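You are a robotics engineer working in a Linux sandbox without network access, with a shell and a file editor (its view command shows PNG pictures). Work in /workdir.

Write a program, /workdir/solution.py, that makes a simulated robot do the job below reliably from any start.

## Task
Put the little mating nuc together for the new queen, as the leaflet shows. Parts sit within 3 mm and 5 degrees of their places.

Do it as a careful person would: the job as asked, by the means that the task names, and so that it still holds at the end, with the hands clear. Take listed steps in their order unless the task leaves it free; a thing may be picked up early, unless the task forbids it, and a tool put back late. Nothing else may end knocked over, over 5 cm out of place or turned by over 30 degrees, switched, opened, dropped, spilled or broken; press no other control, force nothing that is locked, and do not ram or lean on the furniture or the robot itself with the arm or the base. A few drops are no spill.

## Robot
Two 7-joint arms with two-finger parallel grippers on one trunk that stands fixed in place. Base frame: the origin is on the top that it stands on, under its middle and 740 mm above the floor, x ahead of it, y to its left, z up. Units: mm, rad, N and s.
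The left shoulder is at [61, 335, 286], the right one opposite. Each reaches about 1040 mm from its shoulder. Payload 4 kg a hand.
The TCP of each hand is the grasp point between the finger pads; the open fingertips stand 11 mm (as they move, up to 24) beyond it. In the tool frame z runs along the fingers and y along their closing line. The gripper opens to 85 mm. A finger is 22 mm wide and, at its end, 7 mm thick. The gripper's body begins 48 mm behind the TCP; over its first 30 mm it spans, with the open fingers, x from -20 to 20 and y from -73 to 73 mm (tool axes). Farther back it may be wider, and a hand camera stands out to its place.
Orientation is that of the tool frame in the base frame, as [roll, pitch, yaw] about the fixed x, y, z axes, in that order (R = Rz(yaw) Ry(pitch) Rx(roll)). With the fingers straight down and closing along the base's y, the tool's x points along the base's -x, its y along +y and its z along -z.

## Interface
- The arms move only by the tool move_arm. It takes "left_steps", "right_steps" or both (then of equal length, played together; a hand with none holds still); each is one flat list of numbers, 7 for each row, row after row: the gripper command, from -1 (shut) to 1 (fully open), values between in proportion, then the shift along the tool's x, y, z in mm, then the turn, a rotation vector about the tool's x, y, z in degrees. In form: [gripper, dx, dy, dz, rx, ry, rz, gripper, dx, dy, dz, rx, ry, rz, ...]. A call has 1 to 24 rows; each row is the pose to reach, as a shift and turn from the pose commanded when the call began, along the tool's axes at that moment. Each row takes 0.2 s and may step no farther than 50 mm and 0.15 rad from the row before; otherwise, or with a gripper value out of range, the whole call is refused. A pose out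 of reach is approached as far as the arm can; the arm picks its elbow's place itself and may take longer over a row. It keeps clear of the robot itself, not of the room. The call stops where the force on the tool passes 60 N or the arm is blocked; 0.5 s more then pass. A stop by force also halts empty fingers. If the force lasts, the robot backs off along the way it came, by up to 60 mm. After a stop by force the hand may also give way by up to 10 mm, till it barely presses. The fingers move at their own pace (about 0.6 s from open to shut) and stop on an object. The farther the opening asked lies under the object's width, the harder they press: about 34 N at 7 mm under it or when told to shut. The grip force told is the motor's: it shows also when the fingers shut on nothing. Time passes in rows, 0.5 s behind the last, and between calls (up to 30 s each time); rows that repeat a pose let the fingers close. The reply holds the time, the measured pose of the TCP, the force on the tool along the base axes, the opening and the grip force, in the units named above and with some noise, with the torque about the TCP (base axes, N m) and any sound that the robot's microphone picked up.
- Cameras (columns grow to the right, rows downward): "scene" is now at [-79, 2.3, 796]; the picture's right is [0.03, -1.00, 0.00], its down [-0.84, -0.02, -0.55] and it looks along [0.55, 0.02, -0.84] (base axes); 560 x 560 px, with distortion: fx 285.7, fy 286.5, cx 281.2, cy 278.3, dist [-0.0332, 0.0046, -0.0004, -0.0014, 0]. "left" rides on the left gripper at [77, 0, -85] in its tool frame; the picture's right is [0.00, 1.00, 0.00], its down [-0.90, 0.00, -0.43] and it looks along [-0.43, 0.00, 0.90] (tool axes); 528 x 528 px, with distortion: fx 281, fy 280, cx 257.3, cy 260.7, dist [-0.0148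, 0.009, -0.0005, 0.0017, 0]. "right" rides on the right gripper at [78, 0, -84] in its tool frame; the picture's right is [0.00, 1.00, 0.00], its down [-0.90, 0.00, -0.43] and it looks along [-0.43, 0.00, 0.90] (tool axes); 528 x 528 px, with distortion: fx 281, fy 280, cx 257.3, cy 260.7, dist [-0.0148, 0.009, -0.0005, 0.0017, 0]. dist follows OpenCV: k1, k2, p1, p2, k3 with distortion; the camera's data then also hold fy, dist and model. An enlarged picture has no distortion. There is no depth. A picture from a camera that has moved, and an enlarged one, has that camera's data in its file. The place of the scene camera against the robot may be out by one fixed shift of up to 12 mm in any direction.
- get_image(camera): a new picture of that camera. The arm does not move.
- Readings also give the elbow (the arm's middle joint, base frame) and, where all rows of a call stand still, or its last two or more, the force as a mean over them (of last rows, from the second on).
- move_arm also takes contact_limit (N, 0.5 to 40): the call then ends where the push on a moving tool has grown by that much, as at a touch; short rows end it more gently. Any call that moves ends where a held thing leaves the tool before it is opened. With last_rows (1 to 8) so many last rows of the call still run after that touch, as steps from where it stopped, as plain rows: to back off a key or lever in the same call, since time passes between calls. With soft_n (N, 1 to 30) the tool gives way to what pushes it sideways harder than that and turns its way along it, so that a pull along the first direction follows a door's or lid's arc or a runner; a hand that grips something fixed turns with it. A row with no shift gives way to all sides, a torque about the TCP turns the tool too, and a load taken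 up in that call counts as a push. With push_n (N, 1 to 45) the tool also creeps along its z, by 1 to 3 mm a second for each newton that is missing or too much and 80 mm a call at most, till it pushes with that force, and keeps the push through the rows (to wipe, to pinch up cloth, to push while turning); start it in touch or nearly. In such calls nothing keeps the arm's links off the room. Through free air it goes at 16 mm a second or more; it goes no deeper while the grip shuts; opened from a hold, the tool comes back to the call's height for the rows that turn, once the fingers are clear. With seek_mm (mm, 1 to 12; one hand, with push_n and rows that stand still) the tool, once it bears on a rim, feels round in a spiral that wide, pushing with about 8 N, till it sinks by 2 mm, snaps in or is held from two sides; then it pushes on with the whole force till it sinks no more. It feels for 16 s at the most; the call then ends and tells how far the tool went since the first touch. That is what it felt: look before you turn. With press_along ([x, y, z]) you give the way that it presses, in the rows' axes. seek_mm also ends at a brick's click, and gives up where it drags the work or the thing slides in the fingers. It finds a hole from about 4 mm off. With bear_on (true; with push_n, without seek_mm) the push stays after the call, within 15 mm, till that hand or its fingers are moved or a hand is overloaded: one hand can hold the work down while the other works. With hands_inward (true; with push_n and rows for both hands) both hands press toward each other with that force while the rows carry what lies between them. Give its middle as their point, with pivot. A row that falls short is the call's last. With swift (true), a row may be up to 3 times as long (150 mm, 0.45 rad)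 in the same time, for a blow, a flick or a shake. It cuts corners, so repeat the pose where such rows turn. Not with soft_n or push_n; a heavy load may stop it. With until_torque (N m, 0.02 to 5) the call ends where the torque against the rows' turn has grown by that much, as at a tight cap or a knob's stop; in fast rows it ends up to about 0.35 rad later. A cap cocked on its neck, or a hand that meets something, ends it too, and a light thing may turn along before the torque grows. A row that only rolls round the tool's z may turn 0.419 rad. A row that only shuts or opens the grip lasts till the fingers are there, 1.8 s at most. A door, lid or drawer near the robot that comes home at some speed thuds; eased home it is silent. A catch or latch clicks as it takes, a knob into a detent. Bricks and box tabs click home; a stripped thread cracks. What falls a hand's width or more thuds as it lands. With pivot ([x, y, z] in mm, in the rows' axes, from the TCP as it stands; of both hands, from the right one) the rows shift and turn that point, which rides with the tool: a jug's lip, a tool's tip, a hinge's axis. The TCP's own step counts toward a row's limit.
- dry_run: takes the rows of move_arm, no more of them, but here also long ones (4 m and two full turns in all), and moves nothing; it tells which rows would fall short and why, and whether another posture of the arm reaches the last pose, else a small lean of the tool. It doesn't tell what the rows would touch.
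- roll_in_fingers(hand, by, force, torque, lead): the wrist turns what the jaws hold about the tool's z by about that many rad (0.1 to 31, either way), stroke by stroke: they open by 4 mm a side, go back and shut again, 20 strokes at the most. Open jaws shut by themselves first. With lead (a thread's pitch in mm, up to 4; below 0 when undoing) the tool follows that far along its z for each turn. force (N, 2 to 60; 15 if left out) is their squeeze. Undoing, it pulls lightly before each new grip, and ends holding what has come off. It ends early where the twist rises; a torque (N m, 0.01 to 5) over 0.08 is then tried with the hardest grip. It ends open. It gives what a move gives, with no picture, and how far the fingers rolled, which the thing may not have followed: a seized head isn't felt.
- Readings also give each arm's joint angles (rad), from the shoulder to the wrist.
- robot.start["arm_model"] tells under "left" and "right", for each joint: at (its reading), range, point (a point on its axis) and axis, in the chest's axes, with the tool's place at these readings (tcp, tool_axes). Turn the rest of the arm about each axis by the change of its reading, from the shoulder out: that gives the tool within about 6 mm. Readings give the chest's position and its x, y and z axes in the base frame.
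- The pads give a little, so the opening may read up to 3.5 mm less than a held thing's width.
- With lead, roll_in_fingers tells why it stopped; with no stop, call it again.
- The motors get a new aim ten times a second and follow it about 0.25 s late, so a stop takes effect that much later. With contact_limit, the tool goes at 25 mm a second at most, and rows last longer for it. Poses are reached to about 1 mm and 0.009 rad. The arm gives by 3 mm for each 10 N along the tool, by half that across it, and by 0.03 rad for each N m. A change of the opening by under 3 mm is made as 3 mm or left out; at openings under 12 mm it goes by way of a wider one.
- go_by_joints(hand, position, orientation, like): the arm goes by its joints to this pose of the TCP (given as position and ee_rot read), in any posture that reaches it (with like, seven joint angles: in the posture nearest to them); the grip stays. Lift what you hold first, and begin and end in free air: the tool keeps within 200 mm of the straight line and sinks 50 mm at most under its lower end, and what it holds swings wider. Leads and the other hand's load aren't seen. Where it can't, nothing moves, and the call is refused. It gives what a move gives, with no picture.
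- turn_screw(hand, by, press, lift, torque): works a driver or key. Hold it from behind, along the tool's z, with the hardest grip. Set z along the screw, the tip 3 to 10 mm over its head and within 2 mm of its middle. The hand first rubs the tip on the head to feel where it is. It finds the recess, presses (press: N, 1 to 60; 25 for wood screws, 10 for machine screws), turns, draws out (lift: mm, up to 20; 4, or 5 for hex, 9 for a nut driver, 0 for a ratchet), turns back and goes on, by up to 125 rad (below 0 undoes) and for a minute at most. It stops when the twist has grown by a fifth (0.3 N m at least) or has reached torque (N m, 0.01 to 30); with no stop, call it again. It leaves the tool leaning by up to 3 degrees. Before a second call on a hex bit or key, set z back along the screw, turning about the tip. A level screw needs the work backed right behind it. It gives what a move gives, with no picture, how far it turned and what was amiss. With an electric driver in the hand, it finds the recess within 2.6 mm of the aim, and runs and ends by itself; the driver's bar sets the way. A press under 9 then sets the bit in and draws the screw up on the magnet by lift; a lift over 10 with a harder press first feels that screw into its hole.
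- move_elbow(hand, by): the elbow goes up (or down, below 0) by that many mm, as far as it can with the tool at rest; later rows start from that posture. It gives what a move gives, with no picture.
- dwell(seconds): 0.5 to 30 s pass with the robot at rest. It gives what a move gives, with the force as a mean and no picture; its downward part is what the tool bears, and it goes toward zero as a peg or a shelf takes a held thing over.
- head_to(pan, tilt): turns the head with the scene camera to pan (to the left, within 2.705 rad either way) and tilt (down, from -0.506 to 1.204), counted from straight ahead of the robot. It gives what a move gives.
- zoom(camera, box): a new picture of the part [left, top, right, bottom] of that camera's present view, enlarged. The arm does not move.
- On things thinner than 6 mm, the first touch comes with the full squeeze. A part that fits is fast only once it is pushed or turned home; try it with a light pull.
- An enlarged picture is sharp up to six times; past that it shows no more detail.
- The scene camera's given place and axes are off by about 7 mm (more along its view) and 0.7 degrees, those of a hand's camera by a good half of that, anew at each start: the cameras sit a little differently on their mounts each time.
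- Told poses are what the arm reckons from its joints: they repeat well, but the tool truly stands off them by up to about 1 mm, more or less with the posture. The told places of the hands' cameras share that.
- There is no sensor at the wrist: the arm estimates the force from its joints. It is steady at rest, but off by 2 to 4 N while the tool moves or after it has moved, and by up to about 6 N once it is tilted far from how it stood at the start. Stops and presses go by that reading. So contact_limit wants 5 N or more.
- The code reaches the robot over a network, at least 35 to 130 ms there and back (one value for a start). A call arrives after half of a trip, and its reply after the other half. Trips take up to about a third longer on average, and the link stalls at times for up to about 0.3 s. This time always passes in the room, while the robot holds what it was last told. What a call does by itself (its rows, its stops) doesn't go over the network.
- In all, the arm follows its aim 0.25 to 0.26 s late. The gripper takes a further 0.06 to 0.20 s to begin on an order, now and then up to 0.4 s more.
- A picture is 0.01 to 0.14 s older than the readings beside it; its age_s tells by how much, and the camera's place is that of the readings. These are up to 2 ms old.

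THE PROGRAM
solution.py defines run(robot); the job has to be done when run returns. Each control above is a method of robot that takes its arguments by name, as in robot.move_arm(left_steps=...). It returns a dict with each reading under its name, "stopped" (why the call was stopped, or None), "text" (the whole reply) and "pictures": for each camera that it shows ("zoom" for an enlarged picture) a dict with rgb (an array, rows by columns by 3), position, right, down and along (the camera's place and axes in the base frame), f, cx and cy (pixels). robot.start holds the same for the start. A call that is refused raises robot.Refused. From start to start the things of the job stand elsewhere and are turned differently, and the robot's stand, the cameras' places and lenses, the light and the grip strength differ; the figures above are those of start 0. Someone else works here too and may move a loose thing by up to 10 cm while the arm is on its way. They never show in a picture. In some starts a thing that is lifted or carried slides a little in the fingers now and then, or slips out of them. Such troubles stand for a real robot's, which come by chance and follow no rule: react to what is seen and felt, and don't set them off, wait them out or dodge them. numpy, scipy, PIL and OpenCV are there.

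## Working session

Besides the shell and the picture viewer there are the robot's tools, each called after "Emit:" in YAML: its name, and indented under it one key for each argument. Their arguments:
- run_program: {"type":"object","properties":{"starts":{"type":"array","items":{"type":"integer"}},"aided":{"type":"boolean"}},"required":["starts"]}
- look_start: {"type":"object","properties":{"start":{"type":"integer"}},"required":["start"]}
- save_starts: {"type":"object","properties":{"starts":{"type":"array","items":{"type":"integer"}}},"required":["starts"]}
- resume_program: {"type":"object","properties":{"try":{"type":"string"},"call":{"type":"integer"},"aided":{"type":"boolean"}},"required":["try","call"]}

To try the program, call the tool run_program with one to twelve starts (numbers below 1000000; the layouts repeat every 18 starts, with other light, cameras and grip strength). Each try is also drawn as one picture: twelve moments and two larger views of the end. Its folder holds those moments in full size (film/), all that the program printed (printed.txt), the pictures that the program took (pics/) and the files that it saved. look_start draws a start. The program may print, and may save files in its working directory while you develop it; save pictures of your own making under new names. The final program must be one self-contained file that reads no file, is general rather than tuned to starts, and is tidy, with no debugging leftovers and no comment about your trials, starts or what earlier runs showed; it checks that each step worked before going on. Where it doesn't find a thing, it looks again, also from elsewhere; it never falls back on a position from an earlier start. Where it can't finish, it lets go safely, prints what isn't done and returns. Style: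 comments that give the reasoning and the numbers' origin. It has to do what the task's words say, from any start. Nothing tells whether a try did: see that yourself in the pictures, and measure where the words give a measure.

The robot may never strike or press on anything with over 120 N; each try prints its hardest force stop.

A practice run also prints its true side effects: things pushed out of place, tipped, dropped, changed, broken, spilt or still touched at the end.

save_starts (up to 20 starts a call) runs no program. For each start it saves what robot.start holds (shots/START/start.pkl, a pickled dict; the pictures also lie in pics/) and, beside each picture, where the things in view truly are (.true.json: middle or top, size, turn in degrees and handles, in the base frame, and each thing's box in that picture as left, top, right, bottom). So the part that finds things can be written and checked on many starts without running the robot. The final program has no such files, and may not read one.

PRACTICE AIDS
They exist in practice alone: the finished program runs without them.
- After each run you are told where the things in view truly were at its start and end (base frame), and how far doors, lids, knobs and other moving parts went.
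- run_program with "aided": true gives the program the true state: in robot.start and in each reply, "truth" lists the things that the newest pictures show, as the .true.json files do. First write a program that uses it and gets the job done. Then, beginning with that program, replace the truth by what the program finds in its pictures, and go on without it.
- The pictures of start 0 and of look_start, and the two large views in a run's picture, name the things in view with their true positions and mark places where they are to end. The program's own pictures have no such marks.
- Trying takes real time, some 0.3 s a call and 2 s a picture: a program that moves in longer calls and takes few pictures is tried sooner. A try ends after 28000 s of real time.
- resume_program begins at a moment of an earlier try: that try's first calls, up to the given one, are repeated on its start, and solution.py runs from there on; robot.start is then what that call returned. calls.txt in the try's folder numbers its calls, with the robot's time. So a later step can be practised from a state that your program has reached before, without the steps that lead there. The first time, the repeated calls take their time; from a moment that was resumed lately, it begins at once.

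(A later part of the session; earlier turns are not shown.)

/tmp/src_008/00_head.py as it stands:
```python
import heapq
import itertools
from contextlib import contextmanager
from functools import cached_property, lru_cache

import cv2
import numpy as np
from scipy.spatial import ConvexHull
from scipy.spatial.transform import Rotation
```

```bash
cd /workdir && cat src/00_head.py src/e_arm.py src/f_grips.py && cat build.py
```

```text
"""Put the mating nuc together in the leaflet's order: body, queen excluder, feeder, three comb frames, the two slides,
crown board, cork and cell plug, roof.

Every thing is modelled as a few convex solids. It is found in the pictures by its colours, and placed by fitting the
model's edges to the pictures' edges. The fits have a millimetre of play or less, so a carried part and the nuc are
measured in the same pictures, and the part is lowered by feel. A part that lies awkwardly is passed from hand to hand.
After any trouble the part and the nuc are sought anew, and the step begins again from where they are then.
"""
import heapq
import itertools
from contextlib import contextmanager, suppress
from functools import cached_property, lru_cache

import cv2
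import numpy as np
from scipy.spatial import ConvexHull
from scipy.spatial.transform import Rotation


# ---------------------------------------------------------------- the arms

DOWN = pose(R=np.diag([-1.0, 1.0, -1.0]))  # fingers straight down


class Trouble(Exception):
    """A step did not work out as planned."""


class Hemmed(Trouble):
    """The fingers can't get at a part where it lies."""


def rows_between(A, B, long_way=False, mm=45, degrees=8):
    """Poses from A to B in steps that one row may make. The fingers swing the short way and roll either way."""
    across = np.cross(A[:3, 2], B[:3, 2])
    swing = unit(across) * np.arctan2(np.linalg.norm(across), A[:3, 2] @ B[:3, 2])
    roll = np.radians(heading(inv(pose(R=rot(swing)) @ A) @ B))
    if long_way:
        roll -= np.copysign(2 * np.pi, roll)
    count = int(max(apart(A, B) / mm, np.degrees(np.hypot(roll, np.linalg.norm(swing))) / degrees)) + 1
    return [pose(A[:3, 3] + k * (B[:3, 3] - A[:3, 3]), rot(k * swing) @ A[:3, :3] @ rot(k * roll * EZ))
            for k in np.arange(1, count + 1) / count]


def raised(T, by):
    return shift(z=by) @ T


class Arm:
    """One arm: its joints' geometry, its camera, its last readings and the opening that it was last asked for."""

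    def __init__(self, name, start):
        self.name, self.side = name, 1 if name == "left" else -1
        model, chest = start["arm_model"][name], pose(start["chest position"], np.transpose(start["chest axes"]))
        self.zero, self.range = np.array(model["at"]), np.array(model["range"])
        self.points, self.axes = apply(chest, model["point"]), unit(model["axis"] @ chest[:3, :3].T)
        self.tool = chest @ pose(model["tcp"], Rotation.from_matrix(np.transpose(model["tool_axes"])).as_matrix())
        self.read(start)
        self.asked, self.camera = 85, Camera(name)
        self.eye = inv(self.T) @ View(start["pictures"][name], self.camera).told
        # Home is out to the arm's side, above the leaflet's height, with all joints near the middle of their ranges.
        q = np.array([-0.2 * self.side, 0.3, 0, 1.4, 0, 1.4, 0])
        T = shift(440, 420 * self.side, 350) @ turn(EZ, heading(self.chain(q)[0] @ DOWN)) @ DOWN
        self.home = self.parked = T, self.follow(q, rows_between(self.chain(q)[0], T))[-1]

    def read(self, reply):
        position, turned, force, joints, self.opening = (
            reply[f"{self.name}_{key}"] for key in ("position", "ee_rot", "force", "joint angles", "opening"))
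        self.T = pose(position, Rotation.from_euler("xyz", turned).as_matrix())
        self.force, self.q = np.array(force), np.array(joints)

    def chain(self, q):
        """The tool's pose at these joint angles, and a point and the axis of each joint."""
        R, p, points, axes = np.eye(3), np.zeros(3), [], []
        for point, axis, by in zip(self.points, self.axes, q - self.zero):
            points.append(R @ point + p)
            axes.append(R @ axis)
            R = R @ rot(axis * by)
            p = points[-1] - R @ point
        return pose(p, R) @ self.tool, np.array(points), np.array(axes)

    def balls(self, q):
        """The links as a string of balls (x, y, z, radius), from the foot to the gripper."""
        points = self.chain(q)[1]
        stations = [points[0] * (1, 1, 0), points[1], points[3], points[5], points[6]]
        centres = np.vstack([np.linspace(a, b, n) for a, b, n in zip(stations, stations[1:], (5, 8, 6, 4))])
        return np.c_[centres, np.full(len(centres), 58)]

    def might_reach(self, T):
        """A quick test. By the arm model, the wrist lies 310 mm behind the TCP and 245 to 730 mm off the shoulder."""
        return 290 < np.linalg.norm(apply(T, (0, 0, -310)) - self.points[1]) < 715

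    def pulled_in(self, T):
        """The pose, drawn level toward the shoulder as far as it needs to be within reach."""
        *level, up = apply(T, (0, 0, -310)) - self.points[1]
        excess = np.linalg.norm(level) - np.sqrt(max(700 ** 2 - up ** 2, 0))
        return shift(*(-unit(level) * max(excess, 0))) @ T

    def follow(self, q, rows):
        """The joints at each row, as the arm takes the least joint motion; None if one would come near its limit."""
        course = []
        low, high = np.minimum(self.range[:, 0] + 0.15, q), np.maximum(self.range[:, 1] - 0.15, q)
        low[3] = min(0.35, q[3])  # a stretched elbow makes the other joints race
        for row in rows:
            for _ in range(2):
                T, points, axes = self.chain(q)
                J = np.vstack([np.cross(axes, T[:3, 3] - points).T / 300, axes.T])
                miss = np.append((row[:3, 3] - T[:3, 3]) / 300, cv2.Rodrigues(row[:3, :3] @ T[:3, :3].T)[0])
                step = J.T @ np.linalg.solve(J @ J.T + 1e-4 * np.eye(6), miss)
                q = q + step
                if np.abs(step).max() > 0.5:
                    return None
            if np.any(q < low - 0.02) or np.any(q > high + 0.02):
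                return None
            course.append(q)
        return course


# ---------------------------------------------------------------- ways to hold the parts, and their places in the nuc

class Grip:
    """The tool's pose in a part's frame, the width between the pads, and how much the grip is disliked."""

    def __init__(self, T, width, cost):
        self.T, self.width, self.cost = T, width, cost

    def bent(self, aside, deeper, lean, skew):
        """This grip shifted between the pads (mm) and turned about the fingertips (degrees)."""
        tips = shift(z=fingertip(self.width) - 4)
        T = self.T @ tips @ shift(aside, 0, deeper) @ turn(EY, lean) @ turn(EX, skew) @ inv(tips)
        return Grip(T, self.width, self.cost + 1)


def bearing(shape, grip):
    """The area (mm^2) on which the weaker pad would bear; 0 if something wider than the grip is in its way."""
    x, z = (a.ravel() for a in np.meshgrid(np.arange(-10, 11, 2), fingertip(grip.width) - np.arange(0.5, 14)))
    pads = [apply(grip.T, np.c_[x, np.full(len(x), s * (grip.width / 2 + 5)), z]) for s in (1, -1)]
    gaps = [shape.entries(*ends).min(1) * (grip.width + 10) - 5 for ends in (pads, pads[::-1])]
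    return min(2 * np.sum(gap < 0.8) * (gap.min() > -1) for gap in gaps)


def grips(anchors, closing, width, approaches, beyond, leans=(0,), cost=0.0, skews=(0,)):
    """Grips with the fingertips so far beyond an anchor, leaning about the closing line, the camera on either side.
    A skew leans the hand toward one finger, to keep it off a wall; friction holds the part askew between the pads."""
    found = []
    for anchor, approach, lean, skew, side in itertools.product(anchors, approaches, leans, skews, (1, -1)):
        y, z = side * unit(closing), apply(turn(closing, lean), approach)
        depth = beyond + width / 2 * abs(np.sin(np.radians(skew))) - fingertip(width)
        T = pose(anchor, np.c_[np.cross(y, z), y, z]) @ turn(EX, skew) @ shift(z=depth)
        found.append(Grip(T, width, cost + abs(lean) / 25 + abs(skew) / 5))
    return found


def round_grips(anchor, width, approach, beyond, leans, cost=0.0):
    return [grip for a in np.radians(range(0, 180, 30))
            for grip in grips([anchor], (np.cos(a), np.sin(a), 0), width, [approach], beyond, leans, cost)]


def odd_grips(shape, T, count=900):
    """Random grips from above on any two facing surfaces of a shape that lies at T. The broad ones near its middle
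    cost the least."""
    found, (points, normals, _), down, depths = [], shape.skin.values(), -T[2, :3], np.arange(0.25, 80, 0.5)
    for i in RANDOM.choice(np.flatnonzero(np.abs(normals @ down) < 0.85), count):
        inside = shape.distances(points[i] - depths[:, None] * normals[i]).min(1) < 0
        widths = depths[1:][inside[:-1] & ~inside[1:]] - 0.25
        if len(widths):
            width = RANDOM.choice(widths)
            anchor, approach = points[i] - width / 2 * normals[i], unit(down - down @ normals[i] * normals[i])
            lean, skew = RANDOM.normal(0, (22, 6))
            pair = grips([anchor], normals[i], width, [approach], RANDOM.uniform(-2, 10), [lean], 5, [skew])
            if (area := bearing(shape, pair[0])) > 45:
                for grip in pair:
                    grip.cost += 200 / area + np.linalg.norm(np.cross(anchor - shape.middle, down)) / 30
                found += pair
    return found


SLIGHT, WIDE = (0, 12, -12, 25, -25), (0, 20, -20, 40, -40)
ANY = (0, 22, -22, 45, -45, 67, -67, 90, -90)

# The bars are held by their top 8 mm only: deeper, the fingers' links would meet the nuc's ledge or the next part.
# The costly grips serve to take up a part that lies on its side, for the other hand to take it over.
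FRAME_GRIPS = (grips([(0, 0, 74)], EX, 12, [-EZ], 4, SLIGHT)
               + grips([(0, y, 74) for y in (-30, 30)], EX, 12, [-EZ], 4, WIDE, 3)
               + grips([(0, y, 39) for y in (-28, 0, 28)], EZ, 78, [EX, -EX], 2.5, SLIGHT, 4)
               + grips([(0, y, 72) for y in (-61, 61)], EZ, 12, [EX, -EX], 3, (0,), 6)
               + grips([(0, 45, 30)], EX, 8, [-EY], 4, WIDE, 4) + grips([(0, -45, 30)], EX, 8, [EY], 4, WIDE, 4)
               + grips([(0, 0, 4)], EX, 8, [EZ], 4, WIDE, 4))
EXCLUDER_GRIPS = (grips([(0, 0, 81)], EX, 12, [-EZ], 4, SLIGHT)
                  + grips([(0, y, 81) for y in (-20, 20)], EX, 12, [-EZ], 4, WIDE, 3)
                  + grips([(2.3, y, 80) for y in (-20, 20)], EZ, 10, [-EX], 0, (0,), 6)
                  + grips([(-2.3, y, 80) for y in (-20, 20)], EZ, 10, [EX], 0, (0,), 6)
                  + grips([(2.3, 0, z) for z in (80, 72, 68)], EY, 60, [-EX], 0, (0,), 7)
                  + grips([(-2.3, 0, z) for z in (80, 72, 68)], EY, 60, [EX], 0, (0,), 7)
                  + grips([(0, 48, 35)], EX, 3, [-EY], 8, ANY, 4) + grips([(0, -48, 35)], EX, 3, [EY], 8, ANY, 4)
                  + grips([(0, 0, 5)], EX, 3, [EZ], 8, WIDE, 4))
FEEDER_GRIPS = (grips([(0, 0, 68)], EY, 12, [-EZ], 9, SLIGHT)
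                + grips([(0, y, 66) for y in (-28, 28)], EX, 56, [-EZ], 6, WIDE, 4))
SLIDE_GRIPS = (grips([(0, -15.5, 67)], EX, 14, [apply(turn(EX, 10), -EZ)], 5, (0, -10, 15, 35, 55, 80))
               + grips([(0, 0, z) for z in (18, 30, 36, 42, 54)], EX, 48, [EY, -EY], 4, WIDE, 2, (0, 8, -8))
               + grips([(0, 0, 6)], EX, 48, [EZ], 8, WIDE, 2)
               + grips([(0, 0, z) for z in (12, 30)], EX, 48, [EY], 0, (0,), 8)
               + grips([(x, 0, 37) for x in (-12, 12)], EZ, 74, [EY, -EY], 3, SLIGHT, 4)
               + grips([(18, 0, 25)], EY, 3, [-EX], 8, WIDE, 2) + grips([(-18, 0, 25)], EY, 3, [EX], 8, WIDE, 2)
               + grips([(0, 0, 6)], EY, 3, [EZ], 8, WIDE, 2))
for slide_grip in SLIDE_GRIPS[:12]:  # from the knob's side, the camera sees the slide's foot and the channel
    slide_grip.cost += 3 * (slide_grip.T[0, 1] > 0)
CROWN_GRIPS = round_grips((20, 0, 11), 15, -EZ, 5, SLIGHT[:3])
for crown_grip in CROWN_GRIPS:  # from over the near end, the camera sees three of the clear board's edges
    crown_grip.cost += 1.5 * (1 - crown_grip.T[0, 0])
PLUG_GRIPS = (round_grips((0, 0, 27), 24, -EZ, 5, (0,)) + round_grips((0, 0, 28.5), 24, -EZ, 4, (22, -22))
              + round_grips((0, 0, 31), 24, -EZ, 3.5, (42, -42), 6) + round_grips((0, 0, 6), 15, EZ, 3, ANY, 3)
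              + grips([(0, 0, 16.5)], EZ, 33, [EY, -EY], 4, WIDE, 4))
CORK_GRIPS = (round_grips((0, 0, 16), 34, -EZ, 4, ANY) + round_grips((0, 0, 4), 24, EZ, 3, SLIGHT[:3], 3)
              + grips([(0, 0, 11)], EZ, 22, [EY, -EY], 4, WIDE, 4))
ROOF_GRIPS = grips([(0, 0, 44)], EY, 16, [-EZ], 7, SLIGHT)


class Part(Thing):
    """A part and what is to become of it.

    seat: its origin in the body's frame when it is in. turns: the headings in which it fits there. stops: offsets from
    the seat at which it is looked at on its way in; the second is 7 mm above where it first has to fit. nudges: the
    directions in which that fit is tight. homes: its poses in the board's racks. key: the height in the part at which
    it has to fit. push: the force (N) with which it may be pushed home; tapered ends need more to centre themselves.
    """

    def __init__(self, name, shape, grips_=(), seat=None, turns=(), stops=(), nudges=(), homes=(), key=0, push=8):
        super().__init__(shape)
        self.name, self.grips, self.nudges, self.homes = name, grips_, nudges, homes
        self.key, self.push = key * EZ, push
        self.seats = [pose(seat) @ turn(EZ, degrees) for degrees in turns]
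        self.stops = [np.array(stop if np.ndim(stop) else (0, 0, stop), float) for stop in stops]
        self.round = len(turns) > 2
        self.grip = None  # by which it is held
        self.anchor = None  # its pose in the fingers when it was last seen to have moved there
        self.views = []  # close pictures of it where it lies now
        self.sure = False  # is its pose known well enough to reach for it?
        self.last = None  # where it was lost from sight
        self.source = None  # where it was taken from


def list_steps():
    """The leaflet's steps in their order; within a step the order is free."""
    both, any_way = (0, 180), range(0, 360, 30)
    slides = [Part(name, shape, SLIDE_GRIPS, (x, -70.3, 8), (0,), [(0, -3, 115), 48, 32], [EY, EX],
                   [shift(rack, -115, MAT) @ turn(EZ, a) for a in both])
              for name, shape, x, rack in (("vent slide", GREEN, CHANNEL, -20), ("entrance slide", RED, -CHANNEL, -95))]
    return [
        [Part("queen excluder", EXCLUDER, EXCLUDER_GRIPS, (GROOVE, 0, 12), both, [118, 94, 79, 62], [EX, EY],
              [shift(-349, -75, MAT)])],
        [Part("feeder", FEEDER, FEEDER_GRIPS, (63.1, 0, 12), both, [118, 94, 74], [EY, EX])],
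        [Part("comb frame", FRAME, FRAME_GRIPS, (x, 0, 19), both, [110, 29, 17], [EY], [shift(rack, -75, MAT)], key=66)
         for x, rack in zip(NOTCHES, (-175, -233, -291))],
        slides,
        [Part("crown board", CROWN, CROWN_GRIPS, (0, 0, 99), (0,), [55, 15], [EY, EX],
              [shift(275, -88, 19) @ turn(EZ, a) for a in both])],
        [Part("cork", CORK, CORK_GRIPS, (FEED_HOLE, 0, 93), any_way, [45, 16], [EX, EY], [shift(118, -120, 22)],
              push=14),
         Part("cell plug", PLUG, PLUG_GRIPS, (CELL_HOLE, 0, 82.5), any_way, [55, 26], [EX, EY], [shift(50, -120, 11)],
              push=14)],
        [Part("roof", ROOF, ROOF_GRIPS, (0, 0, 97), both, [55, 18], [EY, EX])],
    ]


import glob,sys
s=''.join(open(f).read() for f in sorted(glob.glob('/workdir/src/*.py')))
if 'final' not in sys.argv: s+='\n\n'+open('/workdir/dbg.py').read()+''.join(open(f).read() for f in sys.argv[1:])
open('/workdir/solution.py','w').write(s); print(len(s.splitlines()),'lines')
```

```bash
cd /workdir && sed -n 1,330p src/i_job.py
```

```text
# ---------------------------------------------------------------- the job

STEEPEST = 52  # degrees of lean; with more, the gripper's body comes down to the things around
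HOVER = 55  # mm back from a grip, where the hand stops for a last look
TRIES = 17  # at one part: after the first, two rounds that each grow bolder over eight tries


class Job(Watch):
    def __init__(self, robot):
        super().__init__(robot)
        self.restless = 0  # failed tries at the present part; each makes the next choice of grip more random
        self.onlooker = None  # the other hand while it watches a part go in; False if it can't
        self.finishes = {}  # what last_grips has worked out in the present try

    # ---- planning

    def at_stop(self, seat, stop, held):
        """The tool's pose for a part (held: its pose in the tool frame) at an offset from its seat."""
        return self.body.T @ pose(stop) @ seat @ inv(held)

    def beside_nuc(self, points):
        """How far outside the nuc's footprint these points are; 0 or less in and over it."""
        return BODY.distance(apply(inv(self.body.T), points) * (1, 1, 0) + EZ)

    def strain(self, arm, tool):
        """The cost of a tool pose: for its lean, and for being near the ends of the arm's reach."""
        if lean(tool) > STEEPEST or not (arm.might_reach(tool) and arm.might_reach(backed(tool, HOVER))):
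            return np.inf
        span = np.linalg.norm(apply(tool, (0, 0, -310)) - arm.points[1])
        return lean(tool) / 40 + max(span - 640, 360 - span, 0) / 40

    def room(self, part, T, tool, width, more):
        """The gap around a gripper that comes up to a part at T, opened by so much more than its width, and shuts."""
        others = self.things(part) + [self.mast]
        coming = [self.gap(backed(tool, by), min(width + more, 85), others) for by in (0, 12, 30, HOVER)]
        # The part itself only has to pass between jaws that are open by 2 mm a side, so its gap is scaled up.
        own = [9 * self.gap(backed(tool, by), width + 4, [Thing(part.shape, T)]) - 3 for by in (0, 12)]
        return min(self.gap(tool, width, others), *coming, *own)

    def room_at_seat(self, part, seat, held, width):
        """The gap around the gripper as it lets go at the seat and leaves, and around the part just above the nuc."""
        tool = self.at_stop(seat, (0, 0, 0), held)
        others, loose = self.things(part) + [self.mast], self.things(part, self.body) + [self.mast]
        above = self.gap(self.at_stop(seat, part.stops[1], held), width, loose, Thing(part.shape, held))
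        return min(above, *(self.gap(backed(tool, by), width + RELEASE, others) for by in (0, 15, HOVER)))

    def way_in(self, arm, part, seat, held, width, start, q):
        """Rows that carry a part to its first stop, if the arm can also go on from there to the seat."""
        poses = [self.at_stop(seat, stop, held) for stop in (part.stops[0], (0, 0, 0))]
        way = self.route(arm, poses[0], start, q, Thing(part.shape, held), part, width)
        if way and arm.follow(way[1], rows_between(*poses) + rows_between(poses[1], backed(poses[1], HOVER))):
            return way[0]
        return None

    def lifted(self, part, tool, grip):
        """Up from a grip till the part is clear of its rack or whatever it lies among: straight up, unless something
        hangs over it and a slanting way is free."""
        others, load, best, end = self.things(part), Thing(part.shape, inv(grip.T)), -np.inf, None
        for way in np.vstack([EZ, np.c_[0.4 * COMPASS, np.ones(8)], np.c_[0.9 * COMPASS, np.ones(8)]]):
            least = 2
            for by in range(3, 140, 4):
                gap = self.gap(pose(by * way) @ tool, grip.width, others, load)
                least = min(least, gap)
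                if least <= best or (by > 24 and gap > 8):
                    break
            if least > best:  # a slanting way has to be better than straight up by more than the poses' error
                best, end = least + (1.5 if end is None else 0), pose(by * way) @ tool
        return end

    def way_to_grip(self, arm, part, grip, opening):
        """Rows to just short of a grip, if the arm can also take the part up; with the pose and the joints then."""
        tool = part.T @ grip.T
        hover, up = backed(tool, HOVER), self.lifted(part, tool, grip)
        way = self.route(arm, hover, opening=opening)
        course = way and arm.follow(way[1], rows_between(hover, tool) + rows_between(tool, up))
        return course and (way[0], up, course[-1])

    def side_by_side(self, first, second):
        """The gap between the grippers of two grips on one part, while one comes and the other goes."""
        up = shift(z=1000)  # away from the table
        return min(self.gap(up @ backed(moving.T, by), min(moving.width + 12, 85),
                            [Thing(gripper_shape(round(still.width)), up @ still.T)])
                   for moving, still in ((first, second), (second, first)) for by in (0, 25))

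    def last_grips(self, arm, part, beside=None, least=5):
        """The grips with which this arm can put the part in, as (cost, grip), the cheap ones first. If the other
        hand's grip is given, only those that leave the least gap to that hand."""
        def strains(grip):
            return np.array([self.strain(arm, self.body.T @ seat @ grip.T) for seat in part.seats])

        def works(grip):
            costs = strains(grip)
            holds = [(part, part.seats[i], inv(grip.T), grip.width) for i in np.argsort(costs)[:3] if costs[i] < np.inf]
            with self.imagined(self.other(arm), *self.other(arm).home):
                return any(self.room_at_seat(*hold) > -0.5 and self.way_in(arm, *hold, *arm.home) for hold in holds)

        if (arm, part) not in self.finishes:
            options = [(grip.cost + strains(grip).min(), grip) for grip in part.grips]
            self.finishes[arm, part] = sorted(options, key=lambda option: option[0])[:80], lru_cache(None)(works)
        options, checked = self.finishes[arm, part]
        for cost, grip in options:
            if cost < np.inf and (gap := self.side_by_side(beside, grip) if beside else 20) > least and checked(grip):
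                yield cost + max(20 - gap, 0) / 8, grip

    def spare_grips(self, part):
        """For a part that lies awkwardly or in a tight spot: the best of its usual and odd grips, and some of them
        bent in random steps for as long as the room grows."""
        def merit(grip):
            tool = part.T @ grip.T
            if lean(tool) > STEEPEST or bearing(part.shape, grip) < 30:
                return -np.inf
            return min(self.room(part, part.T, tool, grip.width, 8), 5) - grip.cost / 4

        odd = sorted(odd_grips(part.shape, part.T), key=merit)
        found = odd[-40:]
        for grip in sorted(part.grips, key=merit)[-8:] + odd[-6:]:
            best, amounts = merit(grip.bent(0, 0, 0, 0)), np.zeros(4)
            for size in np.geomspace(1, 0.25, 70):
                tried = amounts + RANDOM.normal(0, size, 4) * (6, 1, 10, 4)
                if (gained := merit(grip.bent(*tried))) > best:
                    best, amounts = gained, tried
            found.append(grip.bent(*amounts))
        return found

    def ways_to_take(self, part, pressed):
        """The hand, the grip and the opening to take a part up with, for putting it in or else for handing it over,
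        the best first. When pressed, it tries spare grips, asks for less room, and may take the part to lay it down."""
        choice = part.grips + self.spare_grips(part) if pressed else part.grips
        least = 1 - 0.5 * self.restless if pressed else 1.2

        @lru_cache(None)
        def pick_cost(grip):
            """The cost of the tight room, and by how much the jaws open beyond the width: 16 mm, or else 8."""
            gaps = [(self.room(part, part.T, part.T @ grip.T, grip.width, more), more) for more in (16, 8)]
            return min((max(6 - gap, 0) / 2 + (more < 16) if gap > least else np.inf, more) for gap, more in gaps)

        @lru_cache(None)
        def seat_cost(grip, number):
            gap = self.room_at_seat(part, part.seats[number], inv(grip.T), grip.width)
            return max(2 - gap, 0) if gap > -0.5 else np.inf

        def takeover_cost(arm, grip):
            return next(self.last_grips(self.other(arm), part, grip), [15 if pressed else np.inf])[0]

        def feasible(arm, grip, opening, number):
            with self.imagined(self.other(arm), *self.other(arm).parked):
                for start in ((arm.T, arm.q), arm.home):
                    with self.imagined(arm, *start):
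                        way = self.way_to_grip(arm, part, grip, opening)
                    if way and (number is None or any(
                            self.way_in(arm, part, part.seats[number], inv(grip.T), grip.width, *onward)
                            for onward in (way[1:], arm.home))):
                        return True
            return False

        options = []
        for arm, grip in itertools.product(self.arms.values(), choice):
            tool = part.T @ grip.T
            cost = grip.cost + self.strain(arm, tool) + apart(arm.T, tool) / 1000 + angle(arm.T, tool) / 400
            cost += 1.5 * self.restless * RANDOM.random()
            options.append((cost + 6, arm, grip, None))
            for number, seat in enumerate(part.seats):
                there = self.body.T @ seat @ grip.T
                options.append((cost + self.strain(arm, there) + angle(tool, there) / 400, arm, grip, number))
        # Best first: the costly checks are made only for an option that is still the cheapest without them.
        queue = [(cost, i, False) for i, (cost, *_) in enumerate(options) if cost < np.inf]
        heapq.heapify(queue)
        while queue:
            cost, i, checked = heapq.heappop(queue)
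            _, arm, grip, number = options[i]
            extra, more = pick_cost(grip)
            if not checked:
                if extra < np.inf:
                    extra += takeover_cost(arm, grip) if number is None else seat_cost(grip, number)
                if extra < np.inf:
                    heapq.heappush(queue, (cost + extra, i, True))
            elif feasible(arm, grip, min(grip.width + more, 85), number):
                yield arm, grip, min(grip.width + more, 85)

    def plan_entry(self, arm, part):
        """The seat for the part as this hand holds it and the rows to its first stop, or None."""
        tools = [self.at_stop(seat, (0, 0, 0), part.T) for seat in part.seats]
        costs = [self.strain(arm, tool) + angle(arm.T, tool) / 400 + self.restless * RANDOM.random() for tool in tools]
        for i in np.argsort(costs):
            if costs[i] < np.inf and self.room_at_seat(part, part.seats[i], part.T, part.grip.width) > -1.5:
                rows = self.way_in(arm, part, part.seats[i], part.T, part.grip.width, arm.T, arm.q)
                if rows:
                    return part.seats[i], rows
        return None

    def plan_meeting(self, giver, part):
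        """The other hand's grip, and the giver's rows to a pose in the air where the hands lean toward each other."""
        taker, options = self.other(giver), []
        # Both arms reach these places. One beside the nuc is better, for what falls into the nuc is hard to get out.
        places = np.array([(x, y, z) for x, z in ((380, 270), (470, 270), (560, 250), (420, 380))
                           for y in (0, 150, -150)])
        risks = np.clip(80 - self.beside_nuc(places), 0, 80) / 30 + (places[:, 2] + np.abs(places[:, 1]) / 2) / 200
        places = list(zip(places, risks))
        for cost, grip in itertools.islice(self.last_grips(taker, part, Grip(inv(part.T), part.grip.width, 0), 3), 12):
            second = part.T @ grip.T
            across, down = unit(EZ - second[:3, 2]), unit(EZ + second[:3, 2] + 1e-3 * EX)
            R = Rotation.align_vectors([-giver.side * EY, -EZ], [across, down], [10, 1])[0].as_matrix()
            for (place, risk), yaw, pitch in itertools.product(places, (0, 25, -25),
                                                               (0, 25, -25, 50, -50, 90, -90, 135, -135, 180)):
                T = pose(place) @ turn(EZ, yaw) @ turn(EY, pitch) @ pose(R=R) @ pose(-second[:3, 3] / 2)
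                steepest = max(lean(T), lean(T @ second))
                if steepest < 110 and giver.might_reach(T) and taker.might_reach(T @ second):
                    effort = steepest / 30 + abs(yaw) / 60 + angle(giver.T, T) / 300 + risk
                    options.append((cost + effort + self.restless * RANDOM.random(), grip, T))
        for _, grip, T in sorted(options, key=lambda option: option[0])[:200]:
            way = self.route(giver, T)
            if way and giver.follow(way[1], rows_between(T, backed(T, 70))):
                with self.imagined(giver, T, way[1]):
                    tool = T @ part.T @ grip.T
                    second = self.route(taker, backed(tool, HOVER), opening=grip.width + 12)
                    if second and taker.follow(second[1], rows_between(backed(tool, HOVER), tool)):
                        return grip, way[0]
        return None

    def plan_laying(self, arm, part):
        """Rows to 12 mm over a free spot of the board, best of all so that one hand can take the part from there to
        its seat; or None."""
        others = self.obstacles(arm)
        spots = np.array([(x, y, MAT) for x in range(-380, 381, 40) for y in range(-120, 121, 40)])
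        spots, inside = apply(self.board.T, spots), (BOARD.high - np.abs(spots))[:, :2].min(1)
        around = [Thing(RACKS, self.board.T)] + [t for t in others if t is not self.board]
        room = np.min([t.shape.distance(apply(inv(t.place(self.tools())), spots + 10 * EZ)) for t in around], 0)
        room = np.minimum(np.minimum(room, inside) - part.shape.radius, 70)  # with 70 mm, it can be taken in any way
        last = [(a, *found) for a in self.arms.values() for found in itertools.islice(self.last_grips(a, part), 8)]
        rests = [pose(R=R) for R in sorted(part.shape.rests, key=lambda R: lean(pose(R=R) @ inv(part.T)))[:2]]
        # If the hand can't lie that flat, the part is set on an edge and tips over the rest of the way.
        flat = rests[0] @ inv(part.T)
        tipped = [turn(np.cross(flat[:3, 2], -EZ), lean(flat) - 35) @ rests[0]] if lean(flat) > 35 else []
        options = [(14, raised(part.source @ inv(part.T), 12))]  # a large part may fit only where it came from
        for R, i, yaw in itertools.product(rests + tipped, np.argsort(-room)[:50], range(0, 360, 45)):
            T = turn(EZ, heading(self.board.T) + yaw) @ R
            corners = apply(T, part.shape.corners)
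            T = pose(spots[i] - (*corners[:, :2].mean(0), corners[:, 2].min())) @ T
            tool = T @ inv(part.T)
            if arm.might_reach(tool):
                onward = min([cost + self.strain(a, T @ grip.T) for a, cost, grip in last] + [6])
                onward = 12 if tipped and R is tipped[0] else onward
                far = np.linalg.norm(spots[i] - middle_of(self.body))
                options.append((min(self.strain(arm, tool), 5) + onward + far / 300 - room[i] / 15, raised(tool, 12)))
        free = (tool for _, tool in sorted(options, key=lambda option: option[0])
                if self.gap(tool, part.grip.width + 12, others, part) > 8)
        return next((way[0] for tool in itertools.islice(free, 40) if (way := self.route(arm, tool))), None)

    def plan_push(self, part):
        """For a part that lies against something: a hand, its pose with the shut fingertips behind the part, and the
        level shift that would push the part into the open; or None."""
        skin, middle = part.shape.skin, middle_of(part)
        spots, normals = apply(part.T, skin["points"]), skin["normals"] @ part.T[:3, :3].T
        tall = self.things(part, self.board) + [self.mast]
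        around = tall + [Thing(RACKS, self.board.T)]

        def distances(points, things):
            return np.min([t.shape.distance(apply(inv(t.place(self.tools())), points)) for t in things], 0)

        def gap_at(way, things):
            return distances(apply(pose(way) @ part.T, part.shape.probes), things).min()

        def free(arm, tool, way):
            gaps = [self.gap(pose(k * way) @ tool, 0, around) for k in np.linspace(0, 1, 5)]
            if min(*gaps, self.gap(tool, 0, [part])) > 2:
                with self.imagined(self.other(arm), *self.other(arm).parked):
                    return self.route(arm, backed(tool, HOVER))
            return None

        least, options = min(gap_at(0 * EX, around), 0) - 1.5, []
        for degrees, length in itertools.product(range(0, 360, 15), (50, 85, 120)):
            way = apply(turn(EZ, degrees), length * EX)
            inside = (BOARD.high - np.abs(apply(inv(self.board.T), middle + way)))[:2].min()
            gain = min(gap_at(way, tall), inside, 60)  # even without any, a push may bring down a part that leans
            if inside > 20 and min(gap_at(k * way, around) for k in np.linspace(0.1, 1, 7)) > least:
                # A push that is out of line with the part's middle turns it more than it moves it.
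                behind = spots[(normals @ unit(way) < -0.7) & (distances(spots - 20 * unit(way), tall + [part]) > 12)]
                aside = np.abs((behind - middle) @ unit(np.cross(EZ, way)))
                options += [(aside[i] - gain + length / 10, behind[i], way) for i in np.argsort(aside)[:12:3]]
        for _, spot, way in sorted(options, key=lambda option: option[0])[:100]:
            for slant, yaw, arm in itertools.product((0, 20, -20), range(0, 360, 90), self.arms.values()):
                tool = turn(way, slant) @ turn(EZ, yaw + np.degrees(np.arctan2(way[1], way[0]))) @ DOWN
                tool = backed(pose(spot - 20 * unit(way)) @ tool, fingertip(0))
                tool = raised(tool, max(spot[2] - 4, MAT + 2) - apply(tool, gripper_probes(0)[0])[:, 2].min())
                if free(arm, tool, way):
                    return arm, tool, way
        return None

    # ---- doing

    def close_on(self, arm, part, grip, T):
        """Feel the way to a grip on a part at T and shut the jaws; they must stop at the part's width."""
        tool, opening = T @ grip.T, arm.asked
        self.play(arm, rows_between(arm.T, backed(tool, 22), mm=17))
        goal = unturned(tool, arm.T, fingertip(grip.width) * EZ)
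        if self.feel_to(arm, goal, start=backed(goal, 22)) and (apart(arm.T, goal) < 1.2 or self.feel_to(arm, goal)):
            if not part.round and bearing(part.shape, grip.bent(0, -2, 0, 0)) < 0.6 * bearing(part.shape, grip):
                # For so shallow a grip the tips feel for the ground, and back off by as far as shutting swings them.
                swing = fingertip(grip.width) - fingertip(opening)
                touched = not self.feel_to(arm, backed(goal, -4 - swing), mm=1.5)
                self.play(arm, [backed(arm.T, swing + 0.5)])
                T = arm.T @ inv(grip.T) if touched else T
            self.jaws(arm, 0)
            if max(grip.width - 4, 0.8) < arm.opening < grip.width + 2.5:
                part.holder, part.grip, part.views, part.fallen = arm.name, grip, [], False
                part.T = part.anchor = pinched(part, inv(arm.T) @ T)
                return
            self.jaws(arm, opening)
        self.play(arm, rows_between(arm.T, backed(tool, HOVER), mm=20))
        raise Trouble(f"the {arm.name} hand got no proper grip on the {part.name}")

    def reach_for(self, part):
        """Bring a hand to just short of a grip on the part; gives the hand and the grip, or None if there is no way."""
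        for pressed in (False, True):
            for arm, grip, opening in itertools.islice(self.ways_to_take(part, pressed), 3):
                self.park(self.other(arm))
                if way := self.plan_or_tidy(arm, self.way_to_grip, part, grip, opening):
                    arm.asked = opening
                    self.travel(arm, way[0][-1], way[0])
                    return arm, grip
        return None

    def pick(self, part):
        part.sure = False
        found = self.reach_for(part)
        if found is None:
            raise Hemmed(f"there is no way to take the {part.name} and put it in")
        (arm, grip), before = found, part.T
        opening = arm.asked
        score = self.track(part, part.views + [self.look(arm, middle_of(part), part.shape.radius + 25)])
```

```bash
cd /workdir && sed -n 330,610p src/i_job.py
```

```text
        score = self.track(part, part.views + [self.look(arm, middle_of(part), part.shape.radius + 25)])
        if score < SEEN * (1 if part.views else 2) or displacement(part.shape, before, part.T) > 7:
            raise Trouble(f"the {part.name} is not where it was")
        if self.room(part, part.T, part.T @ grip.T, grip.width, opening - grip.width) < -0.5 * self.restless:
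            raise Hemmed(f"there is no room for the fingers at the {part.name}")
        part.source = part.T
        self.close_on(arm, part, grip, part.T)
        up = self.lifted(part, arm.T, grip)
        if not self.feel_to(arm, pose(15 * unit(up[:3, 3] - arm.T[:3, 3])) @ arm.T, force=18):
            self.let_go(arm, part, opening)
            raise Trouble(f"the {part.name} is caught on something")
        self.travel(arm, up, rows_between(arm.T, up, mm=25))
        self.track_held(part, [self.look(arm)], fresh=True)

    def let_go(self, arm, part, opening):
        """Open so far and draw back; once the fingers are clear they open fully, to be out of the camera's way."""
        part.T, part.holder, part.sure = part.place(self.tools()), None, False
        self.jaws(arm, opening)
        clear, away = backed(arm.T, 14), backed(arm.T, HOVER)
        room = self.gap(away, 85, self.obstacles(arm)) > 10
        self.play(arm, [clear] + rows_between(clear, away, mm=25) + [away], then_open=85 if room else None)

    def hand_over(self, giver, part):
        """Pass the part to the other hand in the air, into a grip by which it can be put in."""
        taker = self.other(giver)
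        self.park(taker)
        plan = self.plan_or_tidy(giver, self.plan_meeting, part)
        if plan is None:
            self.set_down(giver, part)
            raise Trouble(f"the {part.name} can't be put in as it was held")
        grip, rows = plan
        self.travel(giver, rows[-1], rows)
        self.track_held(part, [self.look(giver)])
        taker.asked = min(grip.width + 12, 85)
        seen = Thing(part.shape, part.place(self.tools()))  # the part as the taker's own camera places it
        self.travel(taker, backed(seen.T @ grip.T, HOVER))
        if self.track(seen, [self.look(taker, middle_of(seen), part.shape.radius + 25)], part) < SEEN / 2:
            self.set_down(giver, part)
            raise Trouble(f"the {part.name} is not held as was thought")
        opening = part.grip.width + 12
        self.close_on(taker, part, grip, seen.T)
        self.jaws(giver, opening)
        self.play(giver, rows_between(giver.T, backed(giver.T, 70), mm=20))
        self.park(giver)
        self.track_held(part, [self.look(taker)], fresh=True)

    def set_down(self, arm, part):
        self.park(self.other(arm))
        rows = self.plan_or_tidy(arm, self.plan_laying, part)
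        if not rows:
            raise Trouble(f"there is no place to lay the {part.name} down")
        self.travel(arm, rows[-1], rows)
        self.feel_to(arm, raised(rows[-1], -13), mm=2)
        self.let_go(arm, part, part.grip.width + 12)

    def make_room(self, part):
        """Lay aside the loose part that is in the way of the most grips on this one; if there is none, push this one
        away from what it lies against."""
        holds = [(part.T @ grip.T, grip.width + 8) for grip in part.grips if lean(part.T @ grip.T) < STEEPEST]
        holds = [hold for hold in holds if self.gap(*hold, [self.board, self.body]) > -2]
        blame = {other: sum(self.gap(*hold, [other]) < min(self.gap(*hold, []), 2) for hold in holds)
                 for other in self.parts if other is not part and other.T is not None and other.holder is None}
        if any(blame.values()):
            other = max(blame, key=blame.get)
            self.find(other)
            self.pick(other)
            self.set_down(self.arms[other.holder], other)
        elif plan := self.plan_push(part):
            arm, tool, way = plan
            self.park(self.other(arm))
            arm.asked = 0
            self.travel(arm, backed(tool, HOVER))
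            if not self.feel_to(arm, backed(tool, -3)):
                self.play(arm, [raised(arm.T, 1)])
            self.feel_to(arm, pose(way) @ arm.T, force=10)
            self.play(arm, rows_between(arm.T, backed(pose(-5 * unit(way)) @ arm.T, HOVER), mm=20))
            part.T, part.views = pose(way * 0.7) @ part.T, []  # as a rule it turns and lags behind

    def call_onlooker(self, arm, part, seat):
        """Bring the other hand to where it sees the part going in, if it can get there and hasn't been called yet."""
        if self.onlooker is None:
            self.onlooker = False
            with suppress(Trouble):
                points = apply(self.body.T @ raised(seat, part.stops[1][2]), part.shape.hull)
                self.go_and_see(self.other(arm), points, (), (65, 55, 75), (300, 360), [part, self.body], 35)
                self.onlooker = self.other(arm)

    def sight(self, arm, part, seat, close=False):
        """Measure the held part and the body in the same pictures, so that the camera's own errors cancel."""
        key, anchor, before = apply(part.place(self.tools()), part.key), part.anchor, self.body.T
        views = [self.look(arm, key, 70)] if close and part.shape.radius < 100 else []
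        views.append(self.look(arm))
        if not self.onlooker and self.track_held(part, views) > 2.5:  # so large a slip needs two eyes to measure it
            self.call_onlooker(arm, part, seat)
            if self.onlooker:
                part.anchor = anchor
        side = self.onlooker and self.look(self.onlooker, middle_of(self.body) + 40 * EZ, 170)
        # A body that was moved far fits in many wrong places; it needs a proper search.
        score = self.track(self.body, [side] if side else views)
        self.body.sure = score > 0.75 * SEEN and displacement(BODY, before, self.body.T) < 7
        if not self.body.sure:
            raise Trouble("the nuc body is not where it was")
        if side:
            self.track_held(part, views, side=side)

    def misfit(self, part, lower=0):
        """How far a part, set so many mm lower, is from its seat, where 1 is the task's 3 mm or 5 degrees."""
        T = raised(inv(self.body.T) @ part.place(self.tools()), -lower)
        return min(max(np.linalg.norm(apply(T, part.shape.middle) - apply(seat, part.shape.middle)) / 3,
                       (tilt(T) if part.round else angle(T, seat)) / 5) for seat in part.seats)

    def try_entry(self, arm, part, seat, stops, nudge):
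        """Lower the part from stop to stop, setting it right on the way; tells whether it got home."""
        def tool(stop):
            return unturned(self.at_stop(seat, stop + nudge, part.T), arm.T, apply(part.T, part.key))

        def lower(above, stop, force=7, mm=3):
            return self.feel_to(arm, tool(stop), force, mm, tool(above)) and arm.T[2, 3] < tool(stop)[2, 3] + 1.5

        above = stops[0]
        for number, stop in enumerate(stops[1:]):
            if not lower(above, stop, mm=3 if number else 5):
                return False
            self.sight(arm, part, seat, close=not number)
            off = apply(arm.T @ part.T, part.key) - apply(tool(stop) @ part.T, part.key)
            if number and displacement(part.shape, arm.T @ part.T, tool(stop) @ part.T) > 3:
                return False  # a corner is caught, and the part turns in the fingers
            above = stop
            if not number and (np.linalg.norm(off[:2]) > 0.6 or angle(arm.T, tool(stop)) > 0):
                above = stop - 3 * EZ  # the last free millimetres serve to set it right
                lower(stop, above)
        # A part that is home stops the hand within a millimetre or two of where it should, or slips a little.
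        if lower(above, 3 * EZ, part.push, 3 if above[2] < 30 else 5):
            lower(3 * EZ, -5 * EZ, part.push, 1.5)
        reached = (inv(self.body.T) @ arm.T @ part.T)[2, 3] - seat[2, 3]
        if not -3.7 < reached < 2.2:
            return False
        self.track_held(part, [self.look(arm)])  # it may have stayed behind while the fingers slid on
        return self.misfit(part, reached) < 0.9

    def rise_to(self, arm, part, seat, stop):
        """Straight up, till the part is at least as high as this stop."""
        rise = self.at_stop(seat, stop, part.T)[2, 3] - arm.T[2, 3]
        if rise > 0:
            self.play(arm, rows_between(arm.T, raised(arm.T, rise), mm=10))

    def seat_part(self, arm, part, seat):
        """Try the entry till it works: three times as measured, then a little to each side. Tells whether it did."""
        stops, self.onlooker = part.stops, None
        nudges = [0 * EX] * 3 + [mm * sign * way for mm in (0.8, 1.6) for way in part.nudges for sign in (1, -1)]
        for count, nudge in enumerate(nudges):
            # The roof hides the body from the hand that holds it; and two eyes may do what one has failed at.
            if count == (0 if part.shape is ROOF or self.restless else 2):
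                self.call_onlooker(arm, part, seat)
            for _ in range(3):
                self.sight(arm, part, seat)
                goal = self.at_stop(seat, stops[0], part.T)
                if displacement(part.shape, arm.T @ part.T, goal @ part.T) < 4:
                    break
                if self.room_at_seat(part, seat, part.T, part.grip.width) < -1.5:
                    return False
                self.feel_to(arm, goal)
            if self.try_entry(arm, part, seat, stops, nudge):
                return True
            stops = [part.stops[1] + 6 * EZ] + part.stops[1:]
            self.rise_to(arm, part, seat, stops[0])
        return False

    def insert(self, arm, part, seat, rows):
        self.travel(arm, rows[-1], rows)
        try:
            if not self.seat_part(arm, part, seat):
                self.body.sure = False
                raise Trouble(f"the {part.name} does not go in")
        except Trouble:
            if part.held:
                self.rise_to(arm, part, seat, part.stops[0])
            raise
        self.let_go(arm, part, part.grip.width + RELEASE)
        # The touch has told that it is in. It could still have come up with the fingers, or fallen over.
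        view = self.look(arm)
        self.track(self.body, [view])
        part.T = placed = self.body.T @ seat
        there, in_sight = agreement([view], part, self.things()), len(view.outline(part, self.things(part))) > 60
        best = self.track(part, [view])
        sunk = min(part.T[2, 3] - placed[2, 3], 0)  # it can't lie too low; one camera just judges depth poorly
        if in_sight and (best < SEEN / 2 or (self.misfit(part, sunk) > 0.8 and there < 0.75 * best)):
            raise Trouble(f"the {part.name} may not sit right")
        part.T = placed

    def install(self, part):
        self.find(self.body)
        self.finishes.clear()
        for arm in self.arms.values():  # a hold that has had its chances is given up
            held = self.load(arm)
            if held and (held is not part or (self.restless and self.restless % 2 == 0)):
                self.set_down(arm, held)
        for other in self.parts:  # one that fell as it was laid aside has to be known before a hand comes near it
            if other.fallen and other.T is None and other is not part:
                with suppress(Trouble):
                    self.find(other)
        if not part.held:
            self.find(part, afresh=self.restless in (1, 4))
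            if self.misfit(part) < 3 and part.views:
                self.track(self.body, part.views)
            if self.misfit(part) < 0.85:
                return
            try:
                self.pick(part)
            except Hemmed:
                if self.restless:
                    self.make_room(part)
                raise
        self.park(self.other(self.arms[part.holder]))
        plan = self.plan_or_tidy(self.arms[part.holder], self.plan_entry, part)
        if plan is None:
            self.hand_over(self.arms[part.holder], part)
            plan = self.plan_or_tidy(self.arms[part.holder], self.plan_entry, part)
        if plan is None:
            raise Trouble(f"there is no way to the {part.name}'s place")
        self.insert(self.arms[part.holder], part, *plan)

    def get_bearings(self):
        """Survey the table, anew if that goes wrong; tells whether it worked."""
        for _ in range(3):
            for thing in (self.board, self.leaflet, self.body, *self.parts):
                thing.T = None
            try:
                self.survey()
                return True
            except Exception as trouble:
                print(f"Looking again: {trouble}")
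        return False

    def work_through(self, step):
        """Put in the parts of one step; returns those left. One that can't be taken now waits for the others, unless
        it has fallen into the nuc, where they would press it down."""
        left, failures = list(step), {part: 0 for part in step}
        while left and failures[left[0]] < TRIES:
            part = left[0]
            self.restless = max(failures[part] - 1, 0) % 8
            try:
                self.install(part)
            except Exception as trouble:  # a refused call or a fit that breaks down is a failed try like any other
                print(f"Trying again: {trouble}")
                failures[part] += 1
                if isinstance(trouble, Hemmed) and self.beside_nuc(middle_of(part)[None])[0] > 0:
                    left.append(left.pop(0))
                continue
            part.T, part.holder = inv(self.body.T) @ part.T, self.body
            left.remove(part)
            print(f"The {part.name} is in.")
        return left

    def clear_away(self):
        """Lay down what is still held and take both hands away."""
        for arm in self.arms.values():
            for action in (lambda: self.load(arm) and self.set_down(arm, self.load(arm)), lambda: self.park(arm)):
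                try:
                    action()
                except (Trouble, self.robot.Refused) as trouble:
                    print(f"While clearing away: {trouble}")


def run(robot):
    job = Job(robot)
    if job.get_bearings():
        for step in job.steps:
            if job.work_through(step):  # a part is left out, and the next step would shut it out for good
                break
    job.clear_away()
    missing = [part.name for part in job.parts if part.holder is not job.body]
    print("Not done: " + ", ".join(missing) if missing else "The nuc is put together.")
```

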